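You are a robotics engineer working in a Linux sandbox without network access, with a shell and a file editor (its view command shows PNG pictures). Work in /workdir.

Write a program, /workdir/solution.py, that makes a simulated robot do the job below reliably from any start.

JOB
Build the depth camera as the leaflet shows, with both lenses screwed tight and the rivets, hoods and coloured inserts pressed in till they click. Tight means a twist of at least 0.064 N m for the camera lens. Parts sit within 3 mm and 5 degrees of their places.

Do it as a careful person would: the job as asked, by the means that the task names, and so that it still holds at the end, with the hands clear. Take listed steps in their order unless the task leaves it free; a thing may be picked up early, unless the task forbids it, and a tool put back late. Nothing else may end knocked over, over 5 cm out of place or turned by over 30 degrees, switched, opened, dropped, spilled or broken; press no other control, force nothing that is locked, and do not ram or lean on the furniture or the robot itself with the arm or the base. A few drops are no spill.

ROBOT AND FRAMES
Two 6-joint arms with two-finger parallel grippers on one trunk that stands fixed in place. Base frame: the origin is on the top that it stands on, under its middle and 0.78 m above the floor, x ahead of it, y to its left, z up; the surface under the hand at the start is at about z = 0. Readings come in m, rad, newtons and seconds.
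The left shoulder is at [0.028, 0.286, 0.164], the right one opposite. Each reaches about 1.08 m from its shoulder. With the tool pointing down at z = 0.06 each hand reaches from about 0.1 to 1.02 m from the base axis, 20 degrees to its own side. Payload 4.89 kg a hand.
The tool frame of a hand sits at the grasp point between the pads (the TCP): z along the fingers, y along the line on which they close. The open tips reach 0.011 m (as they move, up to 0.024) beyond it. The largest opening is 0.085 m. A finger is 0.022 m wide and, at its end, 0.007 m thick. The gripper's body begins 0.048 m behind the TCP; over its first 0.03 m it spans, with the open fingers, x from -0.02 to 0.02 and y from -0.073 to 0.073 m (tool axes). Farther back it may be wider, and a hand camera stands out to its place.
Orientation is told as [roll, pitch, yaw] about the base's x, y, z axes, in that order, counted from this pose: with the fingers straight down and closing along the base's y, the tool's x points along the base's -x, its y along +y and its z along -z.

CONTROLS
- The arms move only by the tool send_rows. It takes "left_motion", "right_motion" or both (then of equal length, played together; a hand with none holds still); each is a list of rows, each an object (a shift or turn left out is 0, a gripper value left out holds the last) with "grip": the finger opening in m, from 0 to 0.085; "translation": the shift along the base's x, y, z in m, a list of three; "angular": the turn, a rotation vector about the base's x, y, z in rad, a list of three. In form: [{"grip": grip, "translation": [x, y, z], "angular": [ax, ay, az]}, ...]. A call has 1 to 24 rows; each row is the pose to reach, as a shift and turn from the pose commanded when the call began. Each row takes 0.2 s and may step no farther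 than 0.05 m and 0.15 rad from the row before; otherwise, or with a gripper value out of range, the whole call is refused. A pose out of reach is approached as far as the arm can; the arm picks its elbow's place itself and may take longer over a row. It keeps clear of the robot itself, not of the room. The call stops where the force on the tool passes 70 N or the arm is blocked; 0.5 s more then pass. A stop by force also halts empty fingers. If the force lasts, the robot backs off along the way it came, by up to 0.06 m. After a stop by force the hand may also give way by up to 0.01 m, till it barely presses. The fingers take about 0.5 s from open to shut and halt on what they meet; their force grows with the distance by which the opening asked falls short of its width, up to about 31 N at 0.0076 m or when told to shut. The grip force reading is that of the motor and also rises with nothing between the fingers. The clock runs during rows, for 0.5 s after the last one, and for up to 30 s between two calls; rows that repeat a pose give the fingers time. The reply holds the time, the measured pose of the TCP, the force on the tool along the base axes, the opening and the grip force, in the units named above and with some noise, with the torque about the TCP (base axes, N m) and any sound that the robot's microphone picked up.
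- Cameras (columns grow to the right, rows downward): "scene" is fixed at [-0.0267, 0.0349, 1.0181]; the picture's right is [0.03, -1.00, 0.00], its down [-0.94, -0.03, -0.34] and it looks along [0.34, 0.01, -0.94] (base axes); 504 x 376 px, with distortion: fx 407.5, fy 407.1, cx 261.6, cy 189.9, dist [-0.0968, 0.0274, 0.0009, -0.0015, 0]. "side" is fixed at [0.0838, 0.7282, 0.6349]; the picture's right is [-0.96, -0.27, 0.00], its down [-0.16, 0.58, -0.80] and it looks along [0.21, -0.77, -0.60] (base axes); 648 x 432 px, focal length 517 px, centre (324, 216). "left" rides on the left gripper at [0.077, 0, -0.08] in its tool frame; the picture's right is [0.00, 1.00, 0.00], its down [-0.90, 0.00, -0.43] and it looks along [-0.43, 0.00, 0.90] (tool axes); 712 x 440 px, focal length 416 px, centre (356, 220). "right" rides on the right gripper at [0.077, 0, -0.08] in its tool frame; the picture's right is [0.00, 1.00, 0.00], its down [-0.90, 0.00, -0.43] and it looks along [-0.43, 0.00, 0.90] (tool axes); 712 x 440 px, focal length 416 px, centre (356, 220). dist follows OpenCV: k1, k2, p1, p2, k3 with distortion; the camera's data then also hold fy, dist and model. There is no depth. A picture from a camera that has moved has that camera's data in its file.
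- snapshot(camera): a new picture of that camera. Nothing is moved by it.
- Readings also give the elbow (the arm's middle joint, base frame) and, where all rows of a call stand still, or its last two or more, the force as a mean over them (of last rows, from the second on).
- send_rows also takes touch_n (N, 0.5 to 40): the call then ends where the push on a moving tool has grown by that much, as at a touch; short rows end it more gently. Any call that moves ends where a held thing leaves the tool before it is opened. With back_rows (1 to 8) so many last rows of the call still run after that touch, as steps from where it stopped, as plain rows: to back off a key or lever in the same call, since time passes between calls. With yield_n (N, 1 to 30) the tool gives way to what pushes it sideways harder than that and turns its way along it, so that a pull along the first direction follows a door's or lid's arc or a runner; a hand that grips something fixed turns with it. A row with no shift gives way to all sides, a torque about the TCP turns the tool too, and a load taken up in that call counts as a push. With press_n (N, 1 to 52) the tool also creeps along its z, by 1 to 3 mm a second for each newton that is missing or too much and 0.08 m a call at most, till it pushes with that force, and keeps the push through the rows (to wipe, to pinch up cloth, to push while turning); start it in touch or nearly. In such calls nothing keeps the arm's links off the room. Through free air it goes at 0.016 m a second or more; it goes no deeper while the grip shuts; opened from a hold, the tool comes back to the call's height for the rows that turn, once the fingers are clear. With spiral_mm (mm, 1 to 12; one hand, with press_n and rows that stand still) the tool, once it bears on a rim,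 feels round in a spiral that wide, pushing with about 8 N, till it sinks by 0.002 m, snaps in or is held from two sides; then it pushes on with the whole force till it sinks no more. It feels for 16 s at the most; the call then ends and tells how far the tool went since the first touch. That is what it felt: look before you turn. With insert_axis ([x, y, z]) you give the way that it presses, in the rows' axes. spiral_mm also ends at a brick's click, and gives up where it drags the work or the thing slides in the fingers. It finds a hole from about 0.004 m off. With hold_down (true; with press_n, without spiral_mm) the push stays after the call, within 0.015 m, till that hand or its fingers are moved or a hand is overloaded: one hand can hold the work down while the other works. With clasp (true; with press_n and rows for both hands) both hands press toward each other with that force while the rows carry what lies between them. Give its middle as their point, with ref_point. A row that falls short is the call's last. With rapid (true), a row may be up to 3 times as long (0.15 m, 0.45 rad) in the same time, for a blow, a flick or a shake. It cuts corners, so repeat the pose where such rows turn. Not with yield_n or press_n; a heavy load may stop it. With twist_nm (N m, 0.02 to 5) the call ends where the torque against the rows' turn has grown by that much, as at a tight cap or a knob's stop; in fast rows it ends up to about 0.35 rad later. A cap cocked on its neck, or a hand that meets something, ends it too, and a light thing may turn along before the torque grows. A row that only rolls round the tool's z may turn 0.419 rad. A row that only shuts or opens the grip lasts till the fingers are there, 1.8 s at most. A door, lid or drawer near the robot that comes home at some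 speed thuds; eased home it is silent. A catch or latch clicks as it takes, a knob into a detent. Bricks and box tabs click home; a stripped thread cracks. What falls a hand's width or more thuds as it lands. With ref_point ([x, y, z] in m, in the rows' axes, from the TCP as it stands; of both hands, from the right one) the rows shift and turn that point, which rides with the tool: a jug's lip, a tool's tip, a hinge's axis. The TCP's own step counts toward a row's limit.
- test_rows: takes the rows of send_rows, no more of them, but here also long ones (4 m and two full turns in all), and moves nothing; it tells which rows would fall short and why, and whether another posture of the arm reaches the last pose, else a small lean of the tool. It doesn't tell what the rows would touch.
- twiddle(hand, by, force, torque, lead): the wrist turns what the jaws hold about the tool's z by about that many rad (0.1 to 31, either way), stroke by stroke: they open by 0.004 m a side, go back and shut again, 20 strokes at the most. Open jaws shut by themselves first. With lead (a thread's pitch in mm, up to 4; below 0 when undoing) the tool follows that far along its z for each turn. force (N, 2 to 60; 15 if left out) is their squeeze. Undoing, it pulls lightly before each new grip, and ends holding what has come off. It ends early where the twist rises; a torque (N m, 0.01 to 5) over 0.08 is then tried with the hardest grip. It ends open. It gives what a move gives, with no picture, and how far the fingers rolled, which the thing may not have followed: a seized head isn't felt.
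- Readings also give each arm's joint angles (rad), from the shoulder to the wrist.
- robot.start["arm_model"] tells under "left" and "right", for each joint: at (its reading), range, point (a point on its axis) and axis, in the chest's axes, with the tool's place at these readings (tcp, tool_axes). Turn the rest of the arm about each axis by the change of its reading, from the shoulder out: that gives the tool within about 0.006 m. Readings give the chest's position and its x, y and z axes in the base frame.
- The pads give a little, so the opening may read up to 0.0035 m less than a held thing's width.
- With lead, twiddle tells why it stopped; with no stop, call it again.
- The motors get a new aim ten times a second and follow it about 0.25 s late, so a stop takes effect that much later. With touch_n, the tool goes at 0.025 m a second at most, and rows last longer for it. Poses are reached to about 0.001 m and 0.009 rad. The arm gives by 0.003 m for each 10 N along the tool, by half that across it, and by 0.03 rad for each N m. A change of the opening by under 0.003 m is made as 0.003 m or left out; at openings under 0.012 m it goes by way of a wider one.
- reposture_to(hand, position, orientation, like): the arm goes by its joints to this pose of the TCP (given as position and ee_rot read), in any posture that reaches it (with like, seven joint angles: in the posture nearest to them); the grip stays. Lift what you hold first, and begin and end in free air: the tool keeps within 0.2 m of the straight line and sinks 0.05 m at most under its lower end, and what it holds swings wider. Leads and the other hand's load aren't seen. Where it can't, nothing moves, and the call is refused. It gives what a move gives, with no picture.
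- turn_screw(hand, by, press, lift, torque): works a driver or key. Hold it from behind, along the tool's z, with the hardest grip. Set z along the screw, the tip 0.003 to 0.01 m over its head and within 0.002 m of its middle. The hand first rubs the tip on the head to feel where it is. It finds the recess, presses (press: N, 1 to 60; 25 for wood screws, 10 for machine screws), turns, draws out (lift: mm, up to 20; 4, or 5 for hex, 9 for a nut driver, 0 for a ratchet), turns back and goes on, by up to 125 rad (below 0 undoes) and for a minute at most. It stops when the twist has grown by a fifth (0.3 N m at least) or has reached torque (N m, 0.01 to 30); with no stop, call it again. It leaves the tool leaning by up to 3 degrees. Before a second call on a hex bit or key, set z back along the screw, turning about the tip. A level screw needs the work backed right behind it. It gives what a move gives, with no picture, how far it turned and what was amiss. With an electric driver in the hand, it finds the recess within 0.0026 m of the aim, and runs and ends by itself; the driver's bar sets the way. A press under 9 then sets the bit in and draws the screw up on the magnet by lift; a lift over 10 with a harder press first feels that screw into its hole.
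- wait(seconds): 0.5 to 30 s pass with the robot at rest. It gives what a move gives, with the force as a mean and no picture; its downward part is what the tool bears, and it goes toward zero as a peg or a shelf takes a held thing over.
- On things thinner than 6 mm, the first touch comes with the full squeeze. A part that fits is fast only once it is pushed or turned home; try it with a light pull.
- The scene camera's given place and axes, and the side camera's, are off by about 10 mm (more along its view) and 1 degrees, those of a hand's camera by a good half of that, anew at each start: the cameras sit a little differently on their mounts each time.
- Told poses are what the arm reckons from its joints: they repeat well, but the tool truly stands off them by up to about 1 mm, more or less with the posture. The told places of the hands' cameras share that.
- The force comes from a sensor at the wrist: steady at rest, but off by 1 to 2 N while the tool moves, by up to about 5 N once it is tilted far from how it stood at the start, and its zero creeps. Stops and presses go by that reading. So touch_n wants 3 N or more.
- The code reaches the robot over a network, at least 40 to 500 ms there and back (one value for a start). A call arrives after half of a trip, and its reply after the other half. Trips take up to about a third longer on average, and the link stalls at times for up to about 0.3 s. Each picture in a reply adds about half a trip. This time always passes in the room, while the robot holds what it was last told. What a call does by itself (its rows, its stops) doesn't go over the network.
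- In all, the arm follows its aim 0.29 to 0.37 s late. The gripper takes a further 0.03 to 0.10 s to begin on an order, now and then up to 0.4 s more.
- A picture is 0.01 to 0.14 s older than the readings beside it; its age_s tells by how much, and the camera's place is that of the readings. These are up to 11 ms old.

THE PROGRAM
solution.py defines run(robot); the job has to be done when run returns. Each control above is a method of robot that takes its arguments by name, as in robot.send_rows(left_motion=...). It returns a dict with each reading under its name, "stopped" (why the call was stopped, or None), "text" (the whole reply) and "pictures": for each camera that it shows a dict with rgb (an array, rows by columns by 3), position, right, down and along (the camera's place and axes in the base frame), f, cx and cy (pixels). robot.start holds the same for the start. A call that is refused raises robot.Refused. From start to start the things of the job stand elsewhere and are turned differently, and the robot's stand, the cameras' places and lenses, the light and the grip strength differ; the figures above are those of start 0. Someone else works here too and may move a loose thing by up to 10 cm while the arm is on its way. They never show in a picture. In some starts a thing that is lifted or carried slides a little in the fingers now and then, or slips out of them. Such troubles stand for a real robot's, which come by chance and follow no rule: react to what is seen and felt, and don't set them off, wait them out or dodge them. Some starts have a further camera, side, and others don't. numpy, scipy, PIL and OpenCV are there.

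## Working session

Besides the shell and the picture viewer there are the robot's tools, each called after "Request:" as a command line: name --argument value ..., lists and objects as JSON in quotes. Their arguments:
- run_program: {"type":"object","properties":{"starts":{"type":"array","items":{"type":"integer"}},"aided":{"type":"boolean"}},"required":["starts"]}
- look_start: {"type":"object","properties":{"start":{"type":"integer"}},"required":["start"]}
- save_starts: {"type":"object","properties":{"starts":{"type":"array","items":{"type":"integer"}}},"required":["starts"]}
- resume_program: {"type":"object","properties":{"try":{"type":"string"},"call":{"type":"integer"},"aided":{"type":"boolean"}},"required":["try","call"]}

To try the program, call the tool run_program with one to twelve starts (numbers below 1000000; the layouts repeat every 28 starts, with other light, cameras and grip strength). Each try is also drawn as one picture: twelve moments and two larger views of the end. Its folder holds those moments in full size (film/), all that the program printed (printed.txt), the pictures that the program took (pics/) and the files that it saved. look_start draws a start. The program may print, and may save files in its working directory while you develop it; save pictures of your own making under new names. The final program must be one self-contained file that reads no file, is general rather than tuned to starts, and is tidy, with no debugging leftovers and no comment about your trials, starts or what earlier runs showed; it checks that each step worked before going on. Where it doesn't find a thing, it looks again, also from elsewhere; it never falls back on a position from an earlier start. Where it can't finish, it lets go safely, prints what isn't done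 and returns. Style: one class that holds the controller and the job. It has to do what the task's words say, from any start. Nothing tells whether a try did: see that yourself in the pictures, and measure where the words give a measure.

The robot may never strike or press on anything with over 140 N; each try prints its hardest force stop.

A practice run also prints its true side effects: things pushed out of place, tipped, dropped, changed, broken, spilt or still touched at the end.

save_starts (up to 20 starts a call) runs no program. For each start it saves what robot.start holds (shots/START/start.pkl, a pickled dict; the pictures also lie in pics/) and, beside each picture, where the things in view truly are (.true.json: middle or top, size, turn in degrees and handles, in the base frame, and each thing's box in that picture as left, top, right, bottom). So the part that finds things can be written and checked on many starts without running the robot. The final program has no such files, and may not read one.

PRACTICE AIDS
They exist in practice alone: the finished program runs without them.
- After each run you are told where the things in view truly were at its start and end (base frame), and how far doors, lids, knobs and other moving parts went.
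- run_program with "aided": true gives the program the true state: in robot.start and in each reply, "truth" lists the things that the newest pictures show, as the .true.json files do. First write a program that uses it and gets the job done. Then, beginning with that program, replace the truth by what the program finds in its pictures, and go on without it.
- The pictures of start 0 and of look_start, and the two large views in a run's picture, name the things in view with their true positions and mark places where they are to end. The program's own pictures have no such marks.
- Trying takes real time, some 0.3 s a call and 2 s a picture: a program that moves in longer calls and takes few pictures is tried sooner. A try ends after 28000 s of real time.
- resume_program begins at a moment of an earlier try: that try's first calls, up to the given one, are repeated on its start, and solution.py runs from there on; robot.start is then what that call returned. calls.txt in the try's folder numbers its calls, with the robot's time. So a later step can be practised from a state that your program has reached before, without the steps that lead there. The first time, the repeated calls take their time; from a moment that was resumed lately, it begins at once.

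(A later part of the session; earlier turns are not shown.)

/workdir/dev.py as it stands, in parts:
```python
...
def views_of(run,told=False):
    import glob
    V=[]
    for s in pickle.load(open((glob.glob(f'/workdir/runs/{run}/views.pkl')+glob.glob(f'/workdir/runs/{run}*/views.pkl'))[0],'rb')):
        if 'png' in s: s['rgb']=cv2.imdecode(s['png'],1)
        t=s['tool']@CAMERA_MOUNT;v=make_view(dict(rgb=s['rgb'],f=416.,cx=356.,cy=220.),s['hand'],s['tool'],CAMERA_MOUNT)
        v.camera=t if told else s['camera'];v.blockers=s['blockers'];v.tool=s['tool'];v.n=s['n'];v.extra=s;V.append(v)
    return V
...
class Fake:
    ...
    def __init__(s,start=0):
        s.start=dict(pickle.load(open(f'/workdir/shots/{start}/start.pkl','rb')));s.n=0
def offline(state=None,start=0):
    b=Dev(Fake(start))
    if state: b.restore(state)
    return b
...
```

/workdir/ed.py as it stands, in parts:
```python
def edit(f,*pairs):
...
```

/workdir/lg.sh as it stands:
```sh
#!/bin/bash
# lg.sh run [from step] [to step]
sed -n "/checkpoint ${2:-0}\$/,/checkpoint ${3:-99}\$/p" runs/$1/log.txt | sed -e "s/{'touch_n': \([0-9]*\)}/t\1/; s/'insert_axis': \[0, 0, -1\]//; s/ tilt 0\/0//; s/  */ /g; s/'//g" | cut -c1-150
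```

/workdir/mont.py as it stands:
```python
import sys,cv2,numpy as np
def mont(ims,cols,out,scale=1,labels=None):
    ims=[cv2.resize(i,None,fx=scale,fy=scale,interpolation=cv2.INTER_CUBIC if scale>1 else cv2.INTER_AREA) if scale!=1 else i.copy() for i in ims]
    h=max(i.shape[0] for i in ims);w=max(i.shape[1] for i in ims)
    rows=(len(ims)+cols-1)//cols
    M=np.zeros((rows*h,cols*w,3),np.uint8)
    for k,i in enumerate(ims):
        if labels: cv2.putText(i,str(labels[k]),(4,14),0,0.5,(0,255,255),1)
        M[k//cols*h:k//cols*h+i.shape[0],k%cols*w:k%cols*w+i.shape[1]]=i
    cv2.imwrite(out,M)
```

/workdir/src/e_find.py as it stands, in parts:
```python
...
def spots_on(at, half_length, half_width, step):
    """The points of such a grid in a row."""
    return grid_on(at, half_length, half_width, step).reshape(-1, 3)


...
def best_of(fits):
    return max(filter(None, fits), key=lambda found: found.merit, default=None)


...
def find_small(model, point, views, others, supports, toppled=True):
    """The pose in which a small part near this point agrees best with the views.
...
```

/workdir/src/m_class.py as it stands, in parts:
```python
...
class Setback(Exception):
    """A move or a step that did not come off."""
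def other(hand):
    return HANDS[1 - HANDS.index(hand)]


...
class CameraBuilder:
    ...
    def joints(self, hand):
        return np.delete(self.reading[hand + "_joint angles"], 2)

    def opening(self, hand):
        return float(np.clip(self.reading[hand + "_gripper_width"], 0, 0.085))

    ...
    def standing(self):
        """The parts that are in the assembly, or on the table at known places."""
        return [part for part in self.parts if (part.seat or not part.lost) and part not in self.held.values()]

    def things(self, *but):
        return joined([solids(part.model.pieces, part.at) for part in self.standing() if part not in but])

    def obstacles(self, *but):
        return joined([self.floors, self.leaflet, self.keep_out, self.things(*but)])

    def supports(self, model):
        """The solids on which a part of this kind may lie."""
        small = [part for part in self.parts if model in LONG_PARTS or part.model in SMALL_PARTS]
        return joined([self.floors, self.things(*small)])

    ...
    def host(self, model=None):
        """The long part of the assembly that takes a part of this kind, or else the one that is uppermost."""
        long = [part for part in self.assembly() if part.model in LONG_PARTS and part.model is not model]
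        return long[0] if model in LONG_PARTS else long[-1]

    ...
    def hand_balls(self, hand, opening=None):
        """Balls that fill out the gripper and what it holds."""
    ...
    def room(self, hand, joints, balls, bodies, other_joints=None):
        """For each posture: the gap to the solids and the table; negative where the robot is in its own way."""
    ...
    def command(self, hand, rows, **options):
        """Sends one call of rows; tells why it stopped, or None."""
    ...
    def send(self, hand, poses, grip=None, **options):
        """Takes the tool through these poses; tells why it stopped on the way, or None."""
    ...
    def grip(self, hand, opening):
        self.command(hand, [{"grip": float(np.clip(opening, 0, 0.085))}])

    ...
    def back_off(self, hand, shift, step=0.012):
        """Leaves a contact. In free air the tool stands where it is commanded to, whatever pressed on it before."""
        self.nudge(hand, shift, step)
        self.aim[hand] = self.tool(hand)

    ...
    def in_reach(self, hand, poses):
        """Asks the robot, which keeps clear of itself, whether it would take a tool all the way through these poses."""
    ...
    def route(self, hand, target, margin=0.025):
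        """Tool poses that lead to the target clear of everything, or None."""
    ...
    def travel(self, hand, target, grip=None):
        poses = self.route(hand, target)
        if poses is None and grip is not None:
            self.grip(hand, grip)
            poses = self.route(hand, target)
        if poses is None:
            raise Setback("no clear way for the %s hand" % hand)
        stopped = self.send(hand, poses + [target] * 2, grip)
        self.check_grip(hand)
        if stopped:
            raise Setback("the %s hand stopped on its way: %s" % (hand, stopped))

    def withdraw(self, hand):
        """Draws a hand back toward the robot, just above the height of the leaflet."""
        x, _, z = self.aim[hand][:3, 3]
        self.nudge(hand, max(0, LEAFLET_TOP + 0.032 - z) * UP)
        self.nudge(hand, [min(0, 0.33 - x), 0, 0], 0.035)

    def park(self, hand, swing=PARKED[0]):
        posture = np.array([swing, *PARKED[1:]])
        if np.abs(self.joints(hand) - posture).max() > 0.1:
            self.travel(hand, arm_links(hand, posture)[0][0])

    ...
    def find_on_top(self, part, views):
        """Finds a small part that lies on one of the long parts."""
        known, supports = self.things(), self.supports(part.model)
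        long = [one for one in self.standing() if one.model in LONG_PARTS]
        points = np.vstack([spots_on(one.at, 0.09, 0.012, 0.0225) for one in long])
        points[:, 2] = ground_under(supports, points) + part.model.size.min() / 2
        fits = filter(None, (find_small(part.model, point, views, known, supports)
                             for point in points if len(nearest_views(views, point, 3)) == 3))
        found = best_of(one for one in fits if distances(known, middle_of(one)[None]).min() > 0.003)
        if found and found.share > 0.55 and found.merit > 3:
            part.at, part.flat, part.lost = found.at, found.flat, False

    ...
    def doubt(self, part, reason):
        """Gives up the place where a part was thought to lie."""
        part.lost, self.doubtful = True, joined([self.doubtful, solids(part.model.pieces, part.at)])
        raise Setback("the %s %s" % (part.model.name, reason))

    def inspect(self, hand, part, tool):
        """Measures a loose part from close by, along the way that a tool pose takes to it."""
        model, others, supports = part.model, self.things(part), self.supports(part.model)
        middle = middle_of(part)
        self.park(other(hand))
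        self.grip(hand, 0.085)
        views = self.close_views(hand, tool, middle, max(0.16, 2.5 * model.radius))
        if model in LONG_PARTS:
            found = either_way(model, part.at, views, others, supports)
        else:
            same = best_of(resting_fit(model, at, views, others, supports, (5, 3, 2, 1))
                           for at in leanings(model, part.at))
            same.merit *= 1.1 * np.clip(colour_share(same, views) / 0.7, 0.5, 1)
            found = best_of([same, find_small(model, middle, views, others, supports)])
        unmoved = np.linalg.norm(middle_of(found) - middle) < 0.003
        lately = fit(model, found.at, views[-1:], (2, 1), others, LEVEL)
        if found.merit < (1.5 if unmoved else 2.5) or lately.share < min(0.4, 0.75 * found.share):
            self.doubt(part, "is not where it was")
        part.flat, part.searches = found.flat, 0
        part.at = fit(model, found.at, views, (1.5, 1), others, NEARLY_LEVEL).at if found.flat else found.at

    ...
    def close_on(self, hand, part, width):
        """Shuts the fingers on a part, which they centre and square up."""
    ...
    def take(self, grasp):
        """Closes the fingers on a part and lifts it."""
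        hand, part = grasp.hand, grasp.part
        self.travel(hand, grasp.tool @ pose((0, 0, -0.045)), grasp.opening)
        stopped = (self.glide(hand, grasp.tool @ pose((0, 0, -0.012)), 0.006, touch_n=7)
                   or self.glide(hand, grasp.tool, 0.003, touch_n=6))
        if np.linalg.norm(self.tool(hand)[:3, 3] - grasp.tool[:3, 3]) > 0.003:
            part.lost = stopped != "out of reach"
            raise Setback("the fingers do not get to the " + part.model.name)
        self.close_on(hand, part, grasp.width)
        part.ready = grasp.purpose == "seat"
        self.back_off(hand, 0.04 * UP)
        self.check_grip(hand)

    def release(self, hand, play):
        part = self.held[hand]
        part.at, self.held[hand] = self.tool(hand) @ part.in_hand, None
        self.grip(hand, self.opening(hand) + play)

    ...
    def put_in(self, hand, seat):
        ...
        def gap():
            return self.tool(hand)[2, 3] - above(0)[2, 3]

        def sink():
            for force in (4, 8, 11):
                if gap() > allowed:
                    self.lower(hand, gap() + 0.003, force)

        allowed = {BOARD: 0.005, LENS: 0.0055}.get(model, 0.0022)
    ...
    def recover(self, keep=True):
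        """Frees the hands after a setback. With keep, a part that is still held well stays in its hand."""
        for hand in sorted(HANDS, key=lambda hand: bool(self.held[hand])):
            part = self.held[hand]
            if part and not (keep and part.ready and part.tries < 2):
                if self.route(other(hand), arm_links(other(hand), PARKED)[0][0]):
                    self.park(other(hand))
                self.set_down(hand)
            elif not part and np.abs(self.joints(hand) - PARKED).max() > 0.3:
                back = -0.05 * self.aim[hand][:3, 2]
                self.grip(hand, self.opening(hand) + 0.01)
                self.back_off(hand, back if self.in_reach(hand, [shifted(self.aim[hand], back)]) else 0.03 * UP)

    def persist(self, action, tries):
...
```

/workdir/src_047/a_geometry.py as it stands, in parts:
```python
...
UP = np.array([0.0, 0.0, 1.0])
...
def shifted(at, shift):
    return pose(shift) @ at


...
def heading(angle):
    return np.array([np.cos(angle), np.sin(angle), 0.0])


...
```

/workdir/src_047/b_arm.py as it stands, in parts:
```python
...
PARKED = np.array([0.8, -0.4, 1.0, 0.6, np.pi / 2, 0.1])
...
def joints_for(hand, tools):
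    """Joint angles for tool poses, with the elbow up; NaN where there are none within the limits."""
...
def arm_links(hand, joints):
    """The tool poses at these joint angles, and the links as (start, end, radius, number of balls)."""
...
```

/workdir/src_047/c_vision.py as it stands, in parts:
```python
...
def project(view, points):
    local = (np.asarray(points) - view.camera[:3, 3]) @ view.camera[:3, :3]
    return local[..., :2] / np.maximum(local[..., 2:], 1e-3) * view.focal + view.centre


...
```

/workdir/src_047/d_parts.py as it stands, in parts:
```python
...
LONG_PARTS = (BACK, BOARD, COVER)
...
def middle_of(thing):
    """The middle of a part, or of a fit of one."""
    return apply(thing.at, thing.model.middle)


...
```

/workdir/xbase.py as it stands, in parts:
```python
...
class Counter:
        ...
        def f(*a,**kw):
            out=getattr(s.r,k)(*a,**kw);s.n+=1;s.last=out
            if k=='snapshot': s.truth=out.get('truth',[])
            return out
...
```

View /workdir/view/a.png

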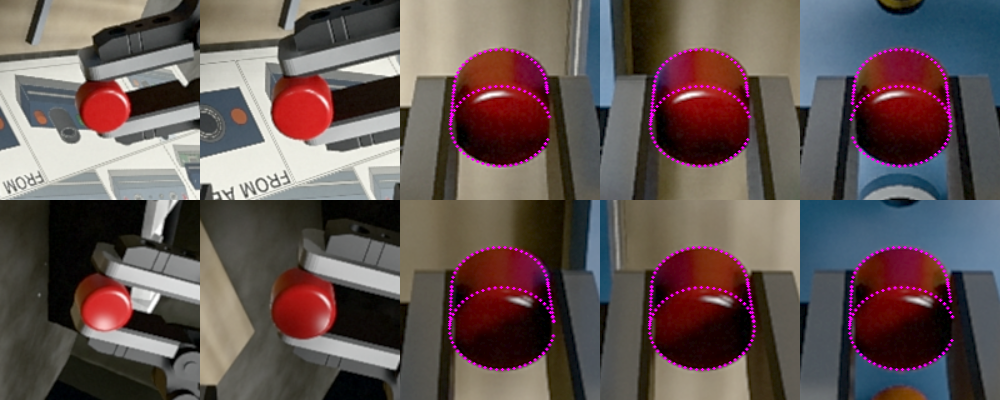

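```bash
cd /workdir; cp -r src src_048; cat > e1.py <<'EOF'
from ed import edit
edit('src/m_class.py',
('''            poses = self.route(hand, target)
        if poses is None:
            raise Setback("no clear way for the %s hand" % hand)
''','''            poses = self.route(hand, target)
        if poses is None and self.make_way(other(hand)):
            poses = self.route(hand, target)
        if poses is None:
            raise Setback("no clear way for the %s hand" % hand)
'''),
('''    def withdraw(self, hand):
''','''    def make_way(self, hand):
        """Parks a hand that is out, if its way is clear; tells whether it did."""
        way = np.abs(self.joints(hand) - PARKED).max() > 0.1 and self.route(hand, arm_links(hand, PARKED)[0][0])
        return way and not self.send(hand, way + way[-1:] * 2)

    def retreat(self, hand):
        """Draws an empty hand back a little: along its fingers, or else upward, or else to where there is room."""
        aim = self.aim[hand]
        shifts = [-0.05 * aim[:3, 2], 0.03 * UP] + [0.045 * heading(k * np.pi / 4) + 0.015 * UP for k in range(8)]
        tools = [shifted(aim, shift) for shift in shifts]
        gaps = self.room(hand, joints_for(hand, tools), self.hand_balls(hand), self.obstacles())
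        for k in (0, 1, *(2 + np.argsort(-gaps[2:]))):
            if gaps[k] > -1 and self.in_reach(hand, [tools[k]]):
                return self.back_off(hand, shifts[k])

    def withdraw(self, hand):
'''),
('''                if self.route(other(hand), arm_links(other(hand), PARKED)[0][0]):
                    self.park(other(hand))
''','''                self.make_way(other(hand))
'''),
('''                back = -0.05 * self.aim[hand][:3, 2]
                self.grip(hand, self.opening(hand) + 0.01)
                self.back_off(hand, back if self.in_reach(hand, [shifted(self.aim[hand], back)]) else 0.03 * UP)
''','''                self.grip(hand, self.opening(hand) + 0.01)
                self.retreat(hand)
'''),
('''        long = [one for one in self.standing() if one.model in LONG_PARTS]
        points = np.vstack([spots_on(one.at, 0.09, 0.012, 0.0225) for one in long])
''','''        long = [one for one in self.standing() if one.model in LONG_PARTS and (not one.seat or one is self.host())]
        points = np.vstack([spots_on(one.at, 0.09, 0.0225, 0.015) for one in long])
'''),
('''    def inspect(self, hand, part, tool):
''','''    def check_kind(self, part, found, views):
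        """Makes sure that no other kind of grey part fits the views better; one that does takes this part's place."""
        loose = [one for one in self.parts if not one.seat and one.model.colour == "grey"]
        kinds = dict.fromkeys(one.model for one in loose if one.model is not part.model)
        rival = best_of(find_small(kind, middle_of(part), views, self.things(part), self.supports(kind))
                        for kind in kinds)
        if rival and rival.share > found.share + 0.04 and rival.merit > max(3.5, 0.6 * found.merit):
            twins = sorted((one for one in loose if one.model is rival.model), key=lambda one: not one.lost)
            for one in [part] + ([] if twins[0].lost else twins):
                one.lost = True
            twins[0].at, twins[0].flat, twins[0].lost = rival.at, rival.flat, False
            raise Setback("what was taken for the %s is a %s" % (part.model.name, rival.model.name))

    def inspect(self, hand, part, tool):
'''),
('''            found = best_of([same, find_small(model, middle, views, others, supports)])
''','''            found = best_of([same, find_small(model, middle, views, others, supports)])
            if model.colour == "grey" and found.share < 0.62:
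                self.check_kind(part, found, views)
'''),
('''        self.close_on(hand, part, grasp.width)
        part.ready = grasp.purpose == "seat"
''','''        self.close_on(hand, part, grasp.width)
        if grasp.purpose == "seat" and self.opening(hand) > grasp.width + 0.0016:
            self.release(hand, 0.01)
            self.doubt(part, "is wider in the fingers than it should be")
        part.ready = grasp.purpose == "seat"
'''),
('''        sink()
        if gap() > allowed:
            self.command(''','''        sink()
        if gap() > min(allowed, entry - 0.0032):        # so near the height of the rim, it may be standing on it
            self.command('''))
EOF
python e1.py && ./mk.sh && python names.py; awk 'length>120' src/*.py; cat > t.py <<'EOF'
from dev import *
import multiprocessing as mp
def one(job):
    run,ks=job;V=views_of(run);out=[]
    for k in ks:
        if not os.path.exists('runs/%s/state_%d.pkl'%(run,k)): continue
        b=offline(run+'/state_%d.pkl'%k);W=[v for v in V if v.n>b.robot.n][:3];W=[v for v in W if v.extra['tag']=='inspect' and v.n<b.robot.n+16]
        if len(W)<2: continue
        for v in W: v.cast=v.extra['cast'];v.mat=b.mat
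        P=[p for p in b.parts if p.model is b.seats[k].model and not p.seat and not p.lost]
        if not P: continue
        p=min(P,key=lambda p:np.linalg.norm(project(W[-1],middle_of(p))-W[-1].centre))
        b.park=b.grip=lambda *a:None;b.close_views=lambda *a:W;b.L=lambda *a:None
        ck=b.check_kind
        def g(part,found,views): out.append('%s %d %s %.1f/%.2f'%(run,k,part.model.name,found.merit,found.share));ck(part,found,views)
        b.check_kind=g
        try: b.inspect('left',p,None)
        except Setback as e: out.append('   -> %s %d %s'%(run,k,e))
    return out
runs=[f.split('/')[-2] for f in sorted(glob.glob('runs/0[3-9]*/views.pkl')) if f.split('/')[-2]>='044']
with mp.Pool(2) as P: R=sum(P.map(one,[(r,(2,3,5,11,12)) for r in runs]),[])
print('\n'.join(R))
EOF
time python t.py
```

```text
2186 lines
undefined hook run
unused persistent_id
unused persistent_load
attrs? set()multiprocessing.pool.RemoteTraceback: 
"""
Traceback (most recent call last):
  File "/workdir/t.py", line 17, in one
    try: b.inspect('left',p,None)
         ~~~~~~~~~^^^^^^^^^^^^^^^
  File "<string>", line 64, in inspect
  File "<string>", line 40, in err
AttributeError: 'Fake' object has no attribute 'truth'
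"""

The above exception was the direct cause of the following exception:

Traceback (most recent call last):
  File "/workdir/t.py", line 21, in <module>
    with mp.Pool(2) as P: R=sum(P.map(one,[(r,(2,3,5,11,12)) for r in runs]),[])
                                ~~~~~^^^^^^^^^^^^^^^^^^^^^^^^^^^^^^^^^^^^^^^
AttributeError: 'Fake' object has no attribute 'truth'

real	0m13.029s
user	0m20.829s
sys	0m1.946s
```

```bash
cd /workdir; sed -i "s/s.start=dict(pickle.load(open(f'\/workdir\/shots\/{start}\/start.pkl','rb')));s.n=0/&;s.truth=[]/" dev.py; time python t.py
```

```text
044_start102 2 image sensor -1.5/0.26
   -> 044_start102 2 the image sensor is not where it was
044_start102 11 camera lens 2.7/0.45
044_start102 12 camera lens 4.7/0.52
044_start110 2 image sensor 4.2/0.51
044_start110 5 heat sink 9.2/0.56
044_start113 11 camera lens 5.8/0.56
046_start114 12 camera lens 7.0/0.61
046_start118 3 image sensor -1.3/0.26
   -> 046_start118 3 the image sensor is not where it was
046_start121 12 camera lens 6.3/0.59
047_start122 12 camera lens -2.2/0.26
   -> 047_start122 12 the camera lens is not where it was
047_start123 12 camera lens -3.7/0.08
   -> 047_start123 12 the camera lens is not where it was
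047_start124 5 heat sink 11.2/0.61
047_start124 11 camera lens 5.5/0.55
047_start124 12 camera lens 5.0/0.54
047_start127 11 camera lens 5.6/0.56
048_start125 11 camera lens 7.0/0.61
048_start125 12 camera lens -0.1/0.35
   -> 048_start125 12 the camera lens is not where it was
048_start131 5 heat sink 6.4/0.53
   -> 048_start131 5 what was taken for the heat sink is a camera lens
048_start133 11 camera lens -3.7/0.08
   -> 048_start133 11 the camera lens is not where it was
real	2m26.297s
user	4m35.867s
sys	0m5.282s
```

Request:
run_program --starts '[130,131,135,137,138,139,140,141]' --aided true

```text
start 130: the program ran to its end; ended at 1945 s after 1058 calls; force stops 0; side effects: none; picture: runs/049_start130/film.png
truly, at the start (base frame, m): camera back middle [0.216, -0.11, 0.026], turned 172.0 degrees; circuit board middle [0.426, 0.102, 0.018], turned -91.0 degrees; image sensor middle [0.369, 0.215, 0.015], turned 115.0 degrees; image sensor middle [0.309, 0.287, 0.015], turned 28.0 degrees; dot projector middle [0.217, 0.047, 0.015], turned -91.0 degrees; heat sink middle [0.343, 0.143, 0.015], turned -126.0 degrees; camera cover middle [0.424, -0.143, 0.023], turned -91.0 degrees; push rivet middle [0.391, 0.082, 0.019], turned -8.0 degrees; camera lens middle [0.18, -0.199, 0.014], turned -89.0 degrees; lens hood middle [0.434, 0.264, 0.023], turned 153.0 degrees; push rivet middle [0.446, -0.36, 0.013], turned -96.0 degrees; camera lens middle [0.287, -0.372, 0.014], turned 0.0 degrees; lens hood middle [0.341, -0.272, 0.023], turned -62.0 degrees; projector window middle [0.227, 0.165, 0.014], turned 48.0 degrees; status lens middle [0.458, -0.309, 0.012], turned -81.0 degrees; camera leaflet middle [0.575, 0.175, 0.133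], turned -90.0 degrees
truly, at the end (base frame, m): camera back middle [0.317, -0.045, 0.027], turned -90.0 degrees; circuit board middle [0.316, -0.044, 0.031], turned -90.0 degrees; image sensor middle [0.317, 0.007, 0.039], turned 180.0 degrees; image sensor middle [0.316, -0.097, 0.039], turned 90.0 degrees; heat sink middle [0.316, -0.061, 0.039], turned -90.0 degrees; camera cover middle [0.317, -0.045, 0.041], turned -90.0 degrees; push rivet middle [0.316, -0.131, 0.053], turned 115.0 degrees; camera lens middle [0.317, -0.097, 0.065], turned 111.0 degrees; lens hood middle [0.317, -0.097, 0.07], turned -117.0 degrees; push rivet middle [0.317, 0.041, 0.053], turned -100.0 degrees; camera lens middle [0.317, 0.007, 0.065], turned 49.0 degrees; lens hood middle [0.317, 0.007, 0.07], turned 22.0 degrees; projector window middle [0.317, -0.029, 0.057], turned -43.0 degrees; status lens middle [0.317, -0.061, 0.057], turned -7.0 degrees
Setback: the push rivet is not in the fingers
The depth camera is built.
cpu 97 MB 504

start 131: the program ran to its end; ended at 1932 s after 1155 calls; force stops 0; side effects: none; picture: runs/049_start131/film.png
truly, at the start (base frame, m): camera back middle [0.282, 0.032, 0.027], turned -90.0 degrees; circuit board middle [0.432, 0.152, 0.018], turned -90.0 degrees; image sensor middle [0.217, 0.37, 0.013], turned 90.0 degrees; image sensor middle [0.226, 0.155, 0.015], turned 165.0 degrees; dot projector middle [0.372, 0.121, 0.015], turned -55.0 degrees; heat sink middle [0.216, -0.015, 0.015], turned -133.0 degrees; camera cover middle [0.432, -0.093, 0.023], turned -90.0 degrees; push rivet middle [0.457, -0.224, 0.019], turned 86.0 degrees; camera lens middle [0.307, -0.269, 0.021], turned -149.0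 degrees; lens hood middle [0.28, 0.17, 0.023], turned -120.0 degrees; push rivet middle [0.342, -0.133, 0.019], turned -167.0 degrees; camera lens middle [0.18, -0.309, 0.014], turned 110.0 degrees; lens hood middle [0.364, -0.31, 0.021], turned 3.0 degrees; projector window middle [0.223, 0.047, 0.014], turned 135.0 degrees; status lens middle [0.296, -0.184, 0.012], turned 156.0 degrees; letter a middle [0.64, -0.314, 0.072], turned -11.0 degrees
truly, at the end (base frame, m): camera back middle [0.305, 0.018, 0.027], turned 89.0 degrees; circuit board middle [0.305, 0.017, 0.031], turned 89.0 degrees; image sensor middle [0.305, 0.069, 0.039], turned -1.0 degrees; image sensor middle [0.305, -0.035, 0.039], turned 90.0 degrees; dot projector middle [0.305, 0.002, 0.039], turned -146.0 degrees; heat sink middle [0.306, 0.034, 0.039], turned 89.0 degrees; camera cover middle [0.304, 0.017, 0.041], turned 89.0 degrees; push rivet middle [0.304, -0.068, 0.053], turned 95.0 degrees; camera lens middle [0.304, -0.035, 0.065], turned 125.0 degrees; lens hood middle [0.304, -0.035, 0.07], turned -30.0 degrees; push rivet middle [0.306, 0.104, 0.053], turned -14.0 degrees; camera lens middle [0.305, 0.069, 0.065], turned -6.0 degrees; lens hood middle [0.305, 0.069, 0.07], turned 90.0 degrees; projector window middle [0.304, 0.001, 0.057], turned -136.0 degrees; status lens middle [0.305, 0.033, 0.057], turned -126.0 degrees
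Setback: the projector window is not where it was
Setback: the status lens is not in the fingers
The depth camera is built.
cpu 128 MB 503

start 135: the program ran to its end; ended at 1730 s after 1122 calls; force stops 0; side effects: none; picture: runs/049_start135/film.png
truly, at the start (base frame, m): camera back middle [0.294, -0.043, 0.027], turned 91.0 degrees; circuit board middle [0.382, 0.052, 0.018], turned -90.0 degrees; image sensor middle [0.301, 0.14, 0.015], turned 110.0 degrees; image sensor middle [0.212, -0.143, 0.015], turned 164.0 degrees; dot projector middle [0.172, -0.015, 0.015], turned 9.0 degrees; heat sink middle [0.158, 0.041, 0.014], turned 100.0 degrees; camera cover middle [0.382, -0.193, 0.023], turned -90.0 degrees; push rivet middle [0.377, -0.348, 0.019], turned 162.0 degrees; camera lens middle [0.153, -0.151, 0.015], turned 29.0 degrees; lens hood middle [0.202, 0.249, 0.023], turned 102.0 degrees; push rivet middle [0.267, -0.37, 0.019], turned 52.0 degrees; camera lens middle [0.333, -0.426, 0.014], turned 0.0 degrees; lens hood middle [0.277, -0.202, 0.023], turned 164.0 degrees; projector window middle [0.349, 0.276, 0.009], turned 3.0 degrees; status lens middle [0.317, -0.263, 0.012], turned -174.0 degrees; camera leaflet middle [0.525, 0.125, 0.133], turned -90.0 degrees
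truly, at the end (base frame, m): camera back middle [0.282, -0.015, 0.027], turned -91.0 degrees; circuit board middle [0.282, -0.016, 0.031], turned -91.0 degrees; image sensor middle [0.281, -0.068, 0.039], turned 179.0 degrees; image sensor middle [0.283, 0.036, 0.039], turned 179.0 degrees; dot projector middle [0.283, 0.0, 0.039], turned 69.0 degrees; heat sink middle [0.282, -0.032, 0.039], turned -91.0 degrees; camera cover middle [0.282, -0.016, 0.041], turned -91.0 degrees; push rivet middle [0.281, -0.101, 0.053], turned -132.0 degrees; camera lens middle [0.283, 0.036, 0.065], turned 126.0 degrees; lens hood middle [0.281, -0.068, 0.07], turned 25.0 degrees; push rivet middle [0.283, 0.071, 0.053], turned -53.0 degrees; camera lens middle [0.281, -0.068, 0.065], turned -90.0 degrees; lens hood middle [0.283, 0.036, 0.07], turned 73.0 degrees; projector window middle [0.282, 0.0, 0.057], turned -129.0 degrees; status lens middle [0.282, -0.032, 0.057], turned 175.0 degrees
Setback: the image sensor is not where it was
The depth camera is built.
cpu 124 MB 499

start 137: the program ran to its end; ended at 1579 s after 1040 calls; force stops 0; side effects: none; picture: runs/049_start137/film.png
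truly, at the start (base frame, m): camera back middle [0.222, 0.113, 0.026], turned 167.0 degrees; circuit board middle [0.382, 0.152, 0.018], turned -90.0 degrees; image sensor middle [0.229, 0.034, 0.015], turned 109.0 degrees; image sensor middle [0.356, 0.291, 0.015], turned 78.0 degrees; dot projector middle [0.164, 0.224, 0.015], turned -46.0 degrees; heat sink middle [0.288, 0.01, 0.015], turned 147.0 degrees; camera cover middle [0.382, -0.093, 0.023], turned -90.0 degrees; push rivet middle [0.236, -0.094, 0.014], turned -99.0 degrees; camera lens middle [0.232, -0.327, 0.014], turned -180.0 degrees; lens hood middle [0.187, 0.318, 0.023], turned -36.0 degrees; push rivet middle [0.176, -0.123, 0.014], turned 105.0 degrees; camera lens middle [0.169, -0.017, 0.021], turned 32.0 degrees; lens hood middle [0.287, -0.286, 0.023], turned 115.0 degrees; projector window middle [0.318, 0.332, 0.014], turned 33.0 degrees; status lens middle [0.271, -0.053, 0.012], turned -1.0 degrees; camera leaflet middle [0.525, 0.225, 0.133], turned -90.0 degrees
truly, at the end (base frame, m): camera back middle [0.274, 0.186, 0.027], turned 90.0 degrees; circuit board middle [0.274, 0.186, 0.031], turned 90.0 degrees; image sensor middle [0.274, 0.238, 0.039], turned 0.0 degrees; image sensor middle [0.274, 0.135, 0.039], turned 180.0 degrees; dot projector middle [0.274, 0.17, 0.039], turned -107.0 degrees; heat sink middle [0.273, 0.203, 0.039], turned -90.0 degrees; camera cover middle [0.274, 0.186, 0.041], turned 90.0 degrees; push rivet middle [0.275, 0.1, 0.053], turned -158.0 degrees; camera lens middle [0.274, 0.238, 0.065], turned 144.0 degrees; lens hood middle [0.275, 0.134, 0.07], turned -141.0 degrees; push rivet middle [0.273, 0.272, 0.053], turned -145.0 degrees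; camera lens middle [0.275, 0.134, 0.065], turned -72.0 degrees; lens hood middle [0.274, 0.238, 0.07], turned 24.0 degrees; projector window middle [0.274, 0.17, 0.057], turned -57.0 degrees; status lens middle [0.274, 0.202, 0.057], turned 40.0 degrees
Setback: the status lens is not where it was
The depth camera is built.
cpu 111 MB 511

start 138: the program ran to its end; ended at 1646 s after 1134 calls; force stops 0; side effects: none; picture: runs/049_start138/film.png
truly, at the start (base frame, m): camera back middle [0.212, -0.071, 0.025], turned -28.0 degrees; circuit board middle [0.432, 0.102, 0.018], turned -90.0 degrees; image sensor middle [0.272, 0.306, 0.015], turned -93.0 degrees; image sensor middle [0.265, 0.268, 0.015], turned 93.0 degrees; dot projector middle [0.355, 0.164, 0.015], turned 154.0 degrees; heat sink middle [0.381, 0.052, 0.015], turned 74.0 degrees; camera cover middle [0.432, -0.143, 0.023], turned -90.0 degrees; push rivet middle [0.374, -0.015, 0.019], turned -37.0 degrees; camera lens middle [0.306, -0.334, 0.021], turned -25.0 degrees; lens hood middle [0.214, 0.059, 0.023], turned 84.0 degrees; push rivet middle [0.338, -0.304, 0.019], turned 147.0 degrees; camera lens middle [0.332, -0.221, 0.021], turned 93.0 degrees; lens hood middle [0.449, -0.361, 0.021], turned -176.0 degrees; projector window middle [0.38, 0.289, 0.014], turned 111.0 degrees; status lens middle [0.216, -0.187, 0.012], turned 84.0 degrees; camera leaflet middle [0.575, 0.175, 0.133], turned -90.0 degrees
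truly, at the end (base frame, m): camera back middle [0.303, -0.068, 0.027], turned 90.0 degrees; circuit board middle [0.303, -0.067, 0.031], turned 90.0 degrees; image sensor middle [0.304, -0.118, 0.039], turned 90.0 degrees; image sensor middle [0.303, -0.015, 0.039], turned 0.0 degrees; dot projector middle [0.303, -0.083, 0.039], turned 104.0 degrees; heat sink middle [0.303, -0.051, 0.039], turned 90.0 degrees; camera cover middle [0.303, -0.068, 0.041], turned 90.0 degrees; push rivet middle [0.303, 0.018, 0.053], turned 47.0 degrees; camera lens middle [0.303, -0.016, 0.065], turned -108.0 degrees; lens hood middle [0.303, -0.12, 0.07], turned -7.0 degrees; push rivet middle [0.303, -0.154, 0.053], turned -131.0 degrees; camera lens middle [0.303, -0.12, 0.065], turned 18.0 degrees; lens hood middle [0.303, -0.016, 0.07], turned 92.0 degrees; projector window middle [0.303, -0.084, 0.057], turned 21.0 degrees; status lens middle [0.303, -0.052, 0.057], turned -154.0 degrees
Setback: the dot projector is not in the fingers
Setback: the push rivet is not in the fingers
Setback: the camera lens does not go in
The depth camera is built.
cpu 106 MB 497

start 139: the program ran to its end; ended at 1531 s after 1091 calls; force stops 0; side effects: none; picture: runs/049_start139/film.png
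truly, at the start (base frame, m): camera back middle [0.253, -0.056, 0.026], turned -177.0 degrees; circuit board middle [0.432, 0.052, 0.018], turned -90.0 degrees; image sensor middle [0.377, 0.103, 0.015], turned 119.0 degrees; image sensor middle [0.252, 0.223, 0.015], turned -75.0 degrees; dot projector middle [0.429, 0.202, 0.015], turned -163.0 degrees; heat sink middle [0.413, 0.267, 0.013], turned -120.0 degrees; camera cover middle [0.432, -0.193, 0.023], turned -90.0 degrees; push rivet middle [0.318, -0.324, 0.019], turned 32.0 degrees; camera lens middle [0.455, -0.355, 0.021], turned 117.0 degrees; lens hood middle [0.26, 0.095, 0.023], turned 125.0 degrees; push rivet middle [0.363, -0.214, 0.019], turned 144.0 degrees; camera lens middle [0.342, -0.173, 0.021], turned 81.0 degrees; lens hood middle [0.205, -0.403, 0.02], turned -43.0 degrees; projector window middle [0.197, 0.002, 0.009], turned -92.0 degrees; status lens middle [0.241, -0.222, 0.012], turned -68.0 degrees; camera leaflet middle [0.575, 0.125, 0.133], turned -90.0 degrees
truly, at the end (base frame, m): camera back middle [0.273, -0.055, 0.027], turned -91.0 degrees; circuit board middle [0.273, -0.054, 0.031], turned -91.0 degrees; image sensor middle [0.272, -0.106, 0.039], turned 179.0 degrees; image sensor middle [0.273, -0.002, 0.039], turned -1.0 degrees; dot projector middle [0.273, -0.038, 0.039], turned -74.0 degrees; heat sink middle [0.272, -0.07, 0.039], turned -91.0 degrees; camera cover middle [0.273, -0.055, 0.041], turned -91.0 degrees; push rivet middle [0.273, 0.031, 0.053], turned 148.0 degrees; camera lens middle [0.273, -0.003, 0.065], turned -143.0 degrees; lens hood middle [0.273, -0.003, 0.07], turned -146.0 degrees; push rivet middle [0.272, -0.141, 0.053],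 turned 35.0 degrees; camera lens middle [0.272, -0.107, 0.065], turned 0.0 degrees; lens hood middle [0.272, -0.107, 0.07], turned 180.0 degrees; projector window middle [0.273, -0.039, 0.057], turned 127.0 degrees; status lens middle [0.273, -0.071, 0.057], turned 8.0 degrees
The depth camera is built.
cpu 105 MB 493

start 140: the program ran to its end; ended at 2097 s after 1381 calls; force stops 0; side effects: none; picture: runs/049_start140/film.png
truly, at the start (base frame, m): camera back middle [0.244, 0.001, 0.026], turned -20.0 degrees; circuit board middle [0.432, 0.102, 0.018], turned -90.0 degrees; image sensor middle [0.439, 0.32, 0.013], turned 7.0 degrees; image sensor middle [0.344, 0.134, 0.015], turned -56.0 degrees; dot projector middle [0.192, 0.173, 0.009], turned -90.0 degrees; heat sink middle [0.232, 0.227, 0.015], turned 136.0 degrees; camera cover middle [0.476, -0.187, 0.023], turned 88.0 degrees; push rivet middle [0.423, -0.229, 0.019], turned -28.0 degrees; camera lens middle [0.287, -0.183, 0.021], turned -105.0 degrees; lens hood middle [0.22, 0.316, 0.021], turned -153.0 degrees; push rivet middle [0.373, -0.236, 0.019], turned -25.0 degrees; camera lens middle [0.464, -0.345, 0.021], turned 53.0 degrees; lens hood middle [0.216, -0.31, 0.023], turned -29.0 degrees; projector window middle [0.326, 0.233, 0.014], turned 38.0 degrees; letter r middle [0.641, -0.304, 0.072], turned -101.0 degrees; letter a middle [0.64, -0.364, 0.072], turned -11.0 degrees
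truly, at the end (base frame, m): camera back middle [0.294, -0.026, 0.027], turned -91.0 degrees; circuit board middle [0.294, -0.026, 0.031], turned -91.0 degrees; image sensor middle [0.293, -0.078, 0.039], turned 179.0 degrees; image sensor middle [0.295, 0.026, 0.039], turned 179.0 degrees; heat sink middle [0.294, -0.042, 0.039], turned -91.0 degrees; camera cover middle [0.293, -0.026, 0.041], turned -91.0 degrees; push rivet middle [0.294, 0.06, 0.053], turned 26.0 degrees; camera lens middle [0.294, 0.026, 0.065], turned -8.0 degrees; lens hood middle [0.293, -0.078, 0.07], turned -19.0 degrees; push rivet middle [0.293, -0.112, 0.053], turned 65.0 degrees; camera lens middle [0.293, -0.078, 0.065], turned 142.0 degrees; lens hood middle [0.294, 0.026, 0.07], turned 17.0 degrees; projector window middle [0.293, -0.01, 0.057], turned 128.0 degrees; status lens middle [0.293, -0.042, 0.057], turned 12.0 degrees
Setback: the dot projector is not in the fingers
Setback: the left hand does not make out the push rivet
Setback: the push rivet is not where it was
Setback: the push rivet is not where it was
Setback: the push rivet is not where it was
Setback: the status lens is not in the fingers
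The depth camera is built.
cpu 140 MB 503

start 141: the program ran to its end; ended at 1665 s after 1171 calls; force stops 0; side effects: none; picture: runs/049_start141/film.png
truly, at the start (base frame, m): camera back middle [0.154, 0.029, 0.026], turned -112.0 degrees; circuit board middle [0.382, 0.002, 0.018], turned -90.0 degrees; image sensor middle [0.392, 0.129, 0.015], turned 160.0 degrees; image sensor middle [0.297, 0.008, 0.015], turned -114.0 degrees; dot projector middle [0.163, -0.1, 0.015], turned 82.0 degrees; heat sink middle [0.3, -0.085, 0.015], turned 61.0 degrees; camera cover middle [0.384, -0.21, 0.023], turned 91.0 degrees; push rivet middle [0.187, -0.259, 0.019], turned -17.0 degrees; camera lens middle [0.171, -0.323, 0.021], turned -63.0 degrees; lens hood middle [0.291, 0.194, 0.023], turned 88.0 degrees; push rivet middle [0.121, -0.173, 0.008], turned 31.0 degrees; camera lens middle [0.398, -0.353, 0.021], turned 75.0 degrees; lens hood middle [0.423, -0.449, 0.02], turned -96.0 degrees; projector window middle [0.179, 0.207, 0.014], turned 142.0 degrees; status lens middle [0.345, -0.414, 0.012], turned 24.0 degrees; letter r middle [0.591, -0.404, 0.072], turned -101.0 degrees
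truly, at the end (base frame, m): camera back middle [0.2, 0.051, 0.027], turned 89.0 degrees; circuit board middle [0.2, 0.05, 0.031], turned 90.0 degrees; image sensor middle [0.201, 0.102, 0.039], turned 89.0 degrees; image sensor middle [0.2, -0.002, 0.039], turned 0.0 degrees; dot projector middle [0.2, 0.034, 0.039], turned 171.0 degrees; heat sink middle [0.2, 0.066, 0.039], turned -90.0 degrees; camera cover middle [0.2, 0.051, 0.041], turned 89.0 degrees; push rivet middle [0.201, 0.137, 0.053], turned -178.0 degrees; camera lens middle [0.199, -0.001, 0.065], turned 125.0 degrees; lens hood middle [0.199, -0.001, 0.07], turned 177.0 degrees; push rivet middle [0.199, -0.035, 0.053], turned 107.0 degrees; camera lens middle [0.2, 0.103, 0.065], turned 164.0 degrees; lens hood middle [0.2, 0.103, 0.07], turned -8.0 degrees; projector window middle [0.199, 0.035, 0.057], turned 51.0 degrees; status lens middle [0.2, 0.067, 0.057], turned 40.0 degrees
Setback: the camera back is wider in the fingers than it should be
Setback: the push rivet is not in the fingers
Setback: the status lens is not in the fingers
The depth camera is built.
cpu 109 MB 480
```

```bash
cd /workdir; ./lg.sh 049_start140 7 9 | head -50; echo ----; ./lg.sh 049_start141 0 1; echo ---; grep -B4 -A8 "does not go in" runs/049_start138/log.txt | cut -c1-140 | sed 's/  */ /g'
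```

```text
493 702 == checkpoint 7
500 711 inspect r push rivet flat share 0.81 moved [ 0.4 -0.5 0. ] err[ 0.6 -0.5 -0.6] tilt 180/180
500 711 take hand over r cost -0.0 lean 0.55 open 5/19
506 721 hand over
540 775 host cover 3 shares [0.68, 0.77] moved [-0.3 0. 0.3] err[ 0.1 -0.3 -0.3]
540 775 hold [-0. 0. 0.5] dip 0.0 after err[0.2 0.3 0.5] tilt 0/1
552 792 cmd l t4 [293.2 63. 88.4] F [-1.1 -0.1 -0.3] Mz 0.0 9 ; 
553 794 cmd l t8 [293.2 63. 88.3] F [-0.9 -0.2 -0.5] Mz 0.01 4 ; 
554 796 cmd l t11 [293.1 63. 87.6] F [-1.3 0.1 -1.2] Mz 0.0 5 ; 
555 803 cmd l {press_n: 9, spiral_mm: 4, } [293.4 61.6 81.9] F [-1.8 -4.7 -0.3] Mz 0.0 3 it sank and bears again, or is held from two sides; 
556 804 release at [1.1 0.4 1.1] F [-1.5 -3.8 -0.8]
568 815 host cover 3 shares [0.69, 0.82] moved [-0.6 -1.6 -0.1] err[-0.5 0.1 -0.4]
568 815 confirm share 0.69 [-0.1 0. 1.1] err[ 0.2 0.1 -1.3]
573 822 cmd l t3 [293.3 61.4 90.6] F [-0.9 0.2 0.3] Mz 0.02 6 ; 
574 825 cmd l {press_n: 18} [293.4 61.1 89.1] F [-4.2 3.5 16.8] Mz 0.02 snap
575 827 == checkpoint 8
587 844 inspect r push rivet flat share 0.74 moved [ 0.1 -0.3 0.9] err[ 0.1 -0.4 0.3] tilt 180/180
587 844 take hand over r cost -0.0 lean 0.55 open 5/19
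593 854 hand over
607 874 !! SETBACK 8 the left hand does not make out the push rivet
617 897 cmd r t4 [388.2 -94.4 47.1] F [-0.5 -0.9 1.5] Mz -0.08 16 ; 
619 900 set down push rivet [382. -94.3 30.3] z[-0.0, -0.0, -1.0] yaw14.9
631 919 inspect l push rivet flat share 0.21 moved [0. 0. 0.] err[19. -3.3 -0.8] tilt 180/180
631 919 !! SETBACK 8 the push rivet is not where it was
634 923 look for push rivet
651 946 found [363. -90.8 30.9] z[0.0, -0.0, -1.0] yaw-0.0 err[ 0. 0.2 -0.2] tilt 180/180 lost []
661 959 inspect r push rivet flat share 0.00 moved [0. 0. 0.] err[ 0. 0.2 -0.2] tilt 180/180
661 959 !! SETBACK 8 the push rivet is not where it was
664 963 look for push rivet
700 1015 found [362.9 -90.7 30.7] z[-0.0, -0.0, -1.0] yaw-0.0 err[-0.1 0.3 -0.5] tilt 180/180 lost []
712 1035 inspect l push rivet flat share 0.73 moved [0. 0. 0.] err[-0.1 0.3 -0.5] tilt 180/180
712 1035 !! SETBACK 8 the push rivet is not where it was
715 1039 look for push rivet
760 1109 found [362.9 -90.7 30.8] z[-0.0, -0.0, -1.0] yaw-0.0 err[-0.1 0.3 -0.3] tilt 180/180 lost []
771 1125 inspect r push rivet flat share 0.75 moved [ 0.1 -0.3 0.7] err[-0.1 -0. 0.3] tilt 180/180
771 1125 take hand over r cost 2.8 lean 0.55 open 5/19
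777 1135 hand over
806 1178 host cover 3 shares [0.7, 0.78] moved [ 0.7 -0.8 0.5] err[ 0.2 -0.7 0.1]
806 1178 hold [0. 0. 0.7] dip 0.0 after err[ 0.2 -0.1 0.1]
812 1187 cmd l t4 [ 292.5 -111.7 89.1] F [-1. -0.8 -0.3] Mz 0.0 10 ; 
813 1189 cmd l t8 [ 292.5 -111.7 89. ] F [-0.9 -0.7 0.1] Mz 0.0 5 ; 
815 1192 release at [ 0.2 -0.1 0.5] F [-2.2 1.3 5.6]
827 1204 host cover 3 shares [0.69, 0.81] moved [ 0.1 0.1 -0.3] err[ 0.3 -0.5 -0.2]
827 1204 confirm share 0.72 [ 0.5 -0. 0.6] err[ 0.5 0.5 -1.1]
832 1211 cmd l t3 [ 292.1 -111.8 90.7] F [-0.8 0.7 0.4] Mz -0.01 6 ; 
833 1214 cmd l {press_n: 18} [ 292.1 -111.8 89.1] F [-4.5 4.7 19. ] Mz 0.0 snap
834 1216 == checkpoint 9
----
76 106 == checkpoint 0
84 148 inspect l camera back TILTED share 0.82 moved [ 0.2 1.3 -3.5] err[-1.1 1.4 -4.1] tilt 9/3
84 148 take seat l cost 8.6 lean 0.22 open 55/69
89 156 closed 57.2 for 55.4
90 157 !! SETBACK 0 the camera back is wider in the fingers than it should be
93 160 look for camera back
110 182 found [153.5 29.4 4.9] z[-0.067, -0.01, 0.998] yaw-112.0 err[-0.9 0.2 0.1] tilt 4/3 lost []
117 189 inspect r camera back TILTED share 0.69 moved [ 0. 0.1 -0.6] err[-0.9 0.3 -0.4] tilt 4/3
117 189 take seat r cost 2.1 lean 0.07 open 55/69
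127 211 cmd r t4 [201.9 43.5 29.8] F [-0.3 0.2 -3.7] Mz -0.02 16 ; 
129 214 set down camera back [201.6 56.5 6. ] z[-0.0, -0.0, 1.0] yaw90.0
139 222 confirm shares [0.73, 0.54, 0.7, 0.34] [201.7 55.2 6.5] z[0.0, 0.0, 1.0] yaw90.1 err[-0.3 -0.8 0.7]
139 222 == checkpoint 1
---
787 1061 cmd r {'press_n': 9, 'spiral_mm': 4, 'insert_axis': [0, 0, -1]} [ 303.1 -119.5 99.7] F [ 2. -2.9 1.5] Mz -0.02 3 it sank
788 1062 cmd r {'touch_n': 4} [ 303.2 -119.6 99.6] F [0.8 0.2 0.8] Mz -0.02 3 ; 
789 1064 cmd r {'touch_n': 8} [ 303.4 -119.6 99.7] F [1.1 0.6 1.2] Mz -0.01 4 ; 
790 1065 cmd r {'touch_n': 11} [ 303.2 -119.5 99.6] F [ 1.3 -0.3 1.6] Mz -0.01 4 ; 
791 1067 !! SETBACK 11 the camera lens does not go in
800 1073 host cover 3 shares [0.78, 0.92] moved [ 0.3 -1.2 0.3] err[ 0.1 -0.7 -0.5] tilt 0/0
800 1073 hold [-0. 0. 1.5] dip 0.0 after err[-0.5 0.6 0.5] tilt 1/1
807 1083 cmd r {'touch_n': 4} [ 303. -120.1 99.7] F [0.3 1.1 0.9] Mz 0.01 7 ; 
807 1083 release at [-0.2 -0.5 4.4] F [0.3 1.1 0.9]
819 1093 host cover 3 shares [0.73, 0.95] moved [ 0.4 -0.3 -0.3] err[-0.5 0.1 -0.8] tilt 0/0
819 1093 confirm share 0.69 [-0.2 -0.2 3.8] err[-0.4 0.1 -3.8] tilt 0/0
827 1114 cmd r {'press_n': 5, 'twist_nm': 0.055} [ 302.3 -119.9 94.8] F [ 0. -0.8 3.9] Mz 0.0 
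834 1133 cmd r {'press_n': 5, 'twist_nm': 0.055} [ 302.8 -120. 94.7] F [-0.2 -0.2 4.4] Mz -0.02 
```

```bash
cd /workdir; for r in runs/049_*; do ./lg.sh $(basename $r) 2 13 | grep -B1 -A2 "spiral_mm" | grep -v '^--' | sed 's/it sank and bears again, or is held from two sides/HELD/; s/{press_n: 9, spiral_mm: /{/; s/Mz [-0-9.]* //; s/^[0-9]* //' | cut -c1-75 | paste - - - - | cut -c1-250; done; grep -h -B2 "not where it was" runs/049_*/log.txt | sed 's/  */ /g' | cut -c1-150
```

```text
1004 cmd l t4 [315.7 -26. 80.8] F [-1.4 0.3 0.4] 8 ; 	1012 cmd l {4, } [315.6 -27.1 80.8] F [-1. -0.4 0.8] 3 HELD; 	1012 release at [1. 0.4 1.3] F [-1. -0.4 0.8]	1026 host cover 3 shares [0.8, 0.87] moved [ 0.2 -1. 0.4] err[ 0.3 -0.2 -0.
1142 cmd l t4 [315.4 -59.7 85.2] F [-0.8 0.1 0.8] 8 ; 	1149 cmd l {4, } [316.1 -61.7 85.2] F [-0.9 0.3 0.5] 3 HELD; 	1149 release at [1.6 0.5 1.3] F [-0.9 0.3 0.5]	1164 host cover 3 shares [0.76, 0.88] moved [ 0.6 -1. 0. ] err[ 0.1 -0.4 -0
1148 cmd r t4 [302.4 32.6 84.8] F [-0.4 0.1 0.2] 7 ; 	1156 cmd r {4, } [304.6 30.1 84.9] F [1.2 1.3 0.7] 3 HELD; 	1156 release at [-1.5 -2.4 1.1] F [1.2 1.3 0.7]	1168 host cover 3 shares [0.79, 0.9] moved [ 1.9 -1.6 0. ] err[ 0.1 0.1 -0.
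939 cmd r t4 [281.6 2.2 86. ] F [0.1 0.3 0.8] 7 ; 	950 cmd r {4, } [281.4 1.2 83.1] F [-1.4 0.3 1.6] 3 HELD; 	950 release at [ 0.9 0. -0.8] F [-1.4 0.3 1.6]	960 host cover 3 shares [0.74, 0.88] moved [ 0.3 -1.7 0.3] err[-0.4 -0. -0.
874 cmd l t4 [302.2 -80.2 81.6] F [-0.1 0.8 1.5] 7 ; 	881 cmd l {4, } [301.5 -81.4 81.5] F [-0.2 0.2 1.2] 3 HELD; 	881 release at [-1.1 0.5 1. ] F [-0.2 0.2 1.2]	891 host cover 3 shares [0.77, 0.87] moved [-0.2 -2.1 0.1] err[-0.4 -0. -0.
1055 cmd r t11 [ 301.9 -118.3 99.6] F [0.5 0.6 1.8] 5 ; 	1061 cmd r {4, } [ 303.1 -119.5 99.7] F [ 2. -2.9 1.5] 3 HELD; 	1062 cmd r t4 [ 303.2 -119.6 99.6] F [0.8 0.2 0.8] 3 ; 	1064 cmd r t8 [ 303.4 -119.6 99.7] F [1.1 0.6 1.2] 4 ; 
796 cmd l t11 [293.1 63. 87.6] F [-1.3 0.1 -1.2] 5 ; 	803 cmd l {4, } [293.4 61.6 81.9] F [-1.8 -4.7 -0.3] 3 HELD; 	804 release at [1.1 0.4 1.1] F [-1.5 -3.8 -0.8]	815 host cover 3 shares [0.69, 0.82] moved [-0.6 -1.6 -0.1] err[-0.5 0.1 -0
540 850 == checkpoint 9
550 863 inspect l projector window flat share 0.18 moved [0. 0. 0.] err[-12.6 70.4 -1. ] tilt 0/0
550 863 !! SETBACK 9 the projector window is not where it was
--
148 239 == checkpoint 2
160 255 inspect r image sensor flat share 0.06 moved [0. 0. 0.] err[-92.8 24.9 0.4] tilt 0/0
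160 255 !! SETBACK 2 the image sensor is not where it was
--
572 795 == checkpoint 10
584 811 inspect r status lens flat share 0.14 moved [0. 0. 0.] err[-14.3 -68.6 0.4] tilt 92/92
584 811 !! SETBACK 10 the status lens is not where it was
--
619 900 set down push rivet [382. -94.3 30.3] z[-0.0, -0.0, -1.0] yaw14.9
631 919 inspect l push rivet flat share 0.21 moved [0. 0. 0.] err[19. -3.3 -0.8] tilt 180/180
631 919 !! SETBACK 8 the push rivet is not where it was
--
651 946 found [363. -90.8 30.9] z[0.0, -0.0, -1.0] yaw-0.0 err[ 0. 0.2 -0.2] tilt 180/180 lost []
661 959 inspect r push rivet flat share 0.00 moved [0. 0. 0.] err[ 0. 0.2 -0.2] tilt 180/180
661 959 !! SETBACK 8 the push rivet is not where it was
--
700 1015 found [362.9 -90.7 30.7] z[-0.0, -0.0, -1.0] yaw-0.0 err[-0.1 0.3 -0.5] tilt 180/180 lost []
712 1035 inspect l push rivet flat share 0.73 moved [0. 0. 0.] err[-0.1 0.3 -0.5] tilt 180/180
712 1035 !! SETBACK 8 the push rivet is not where it was
```

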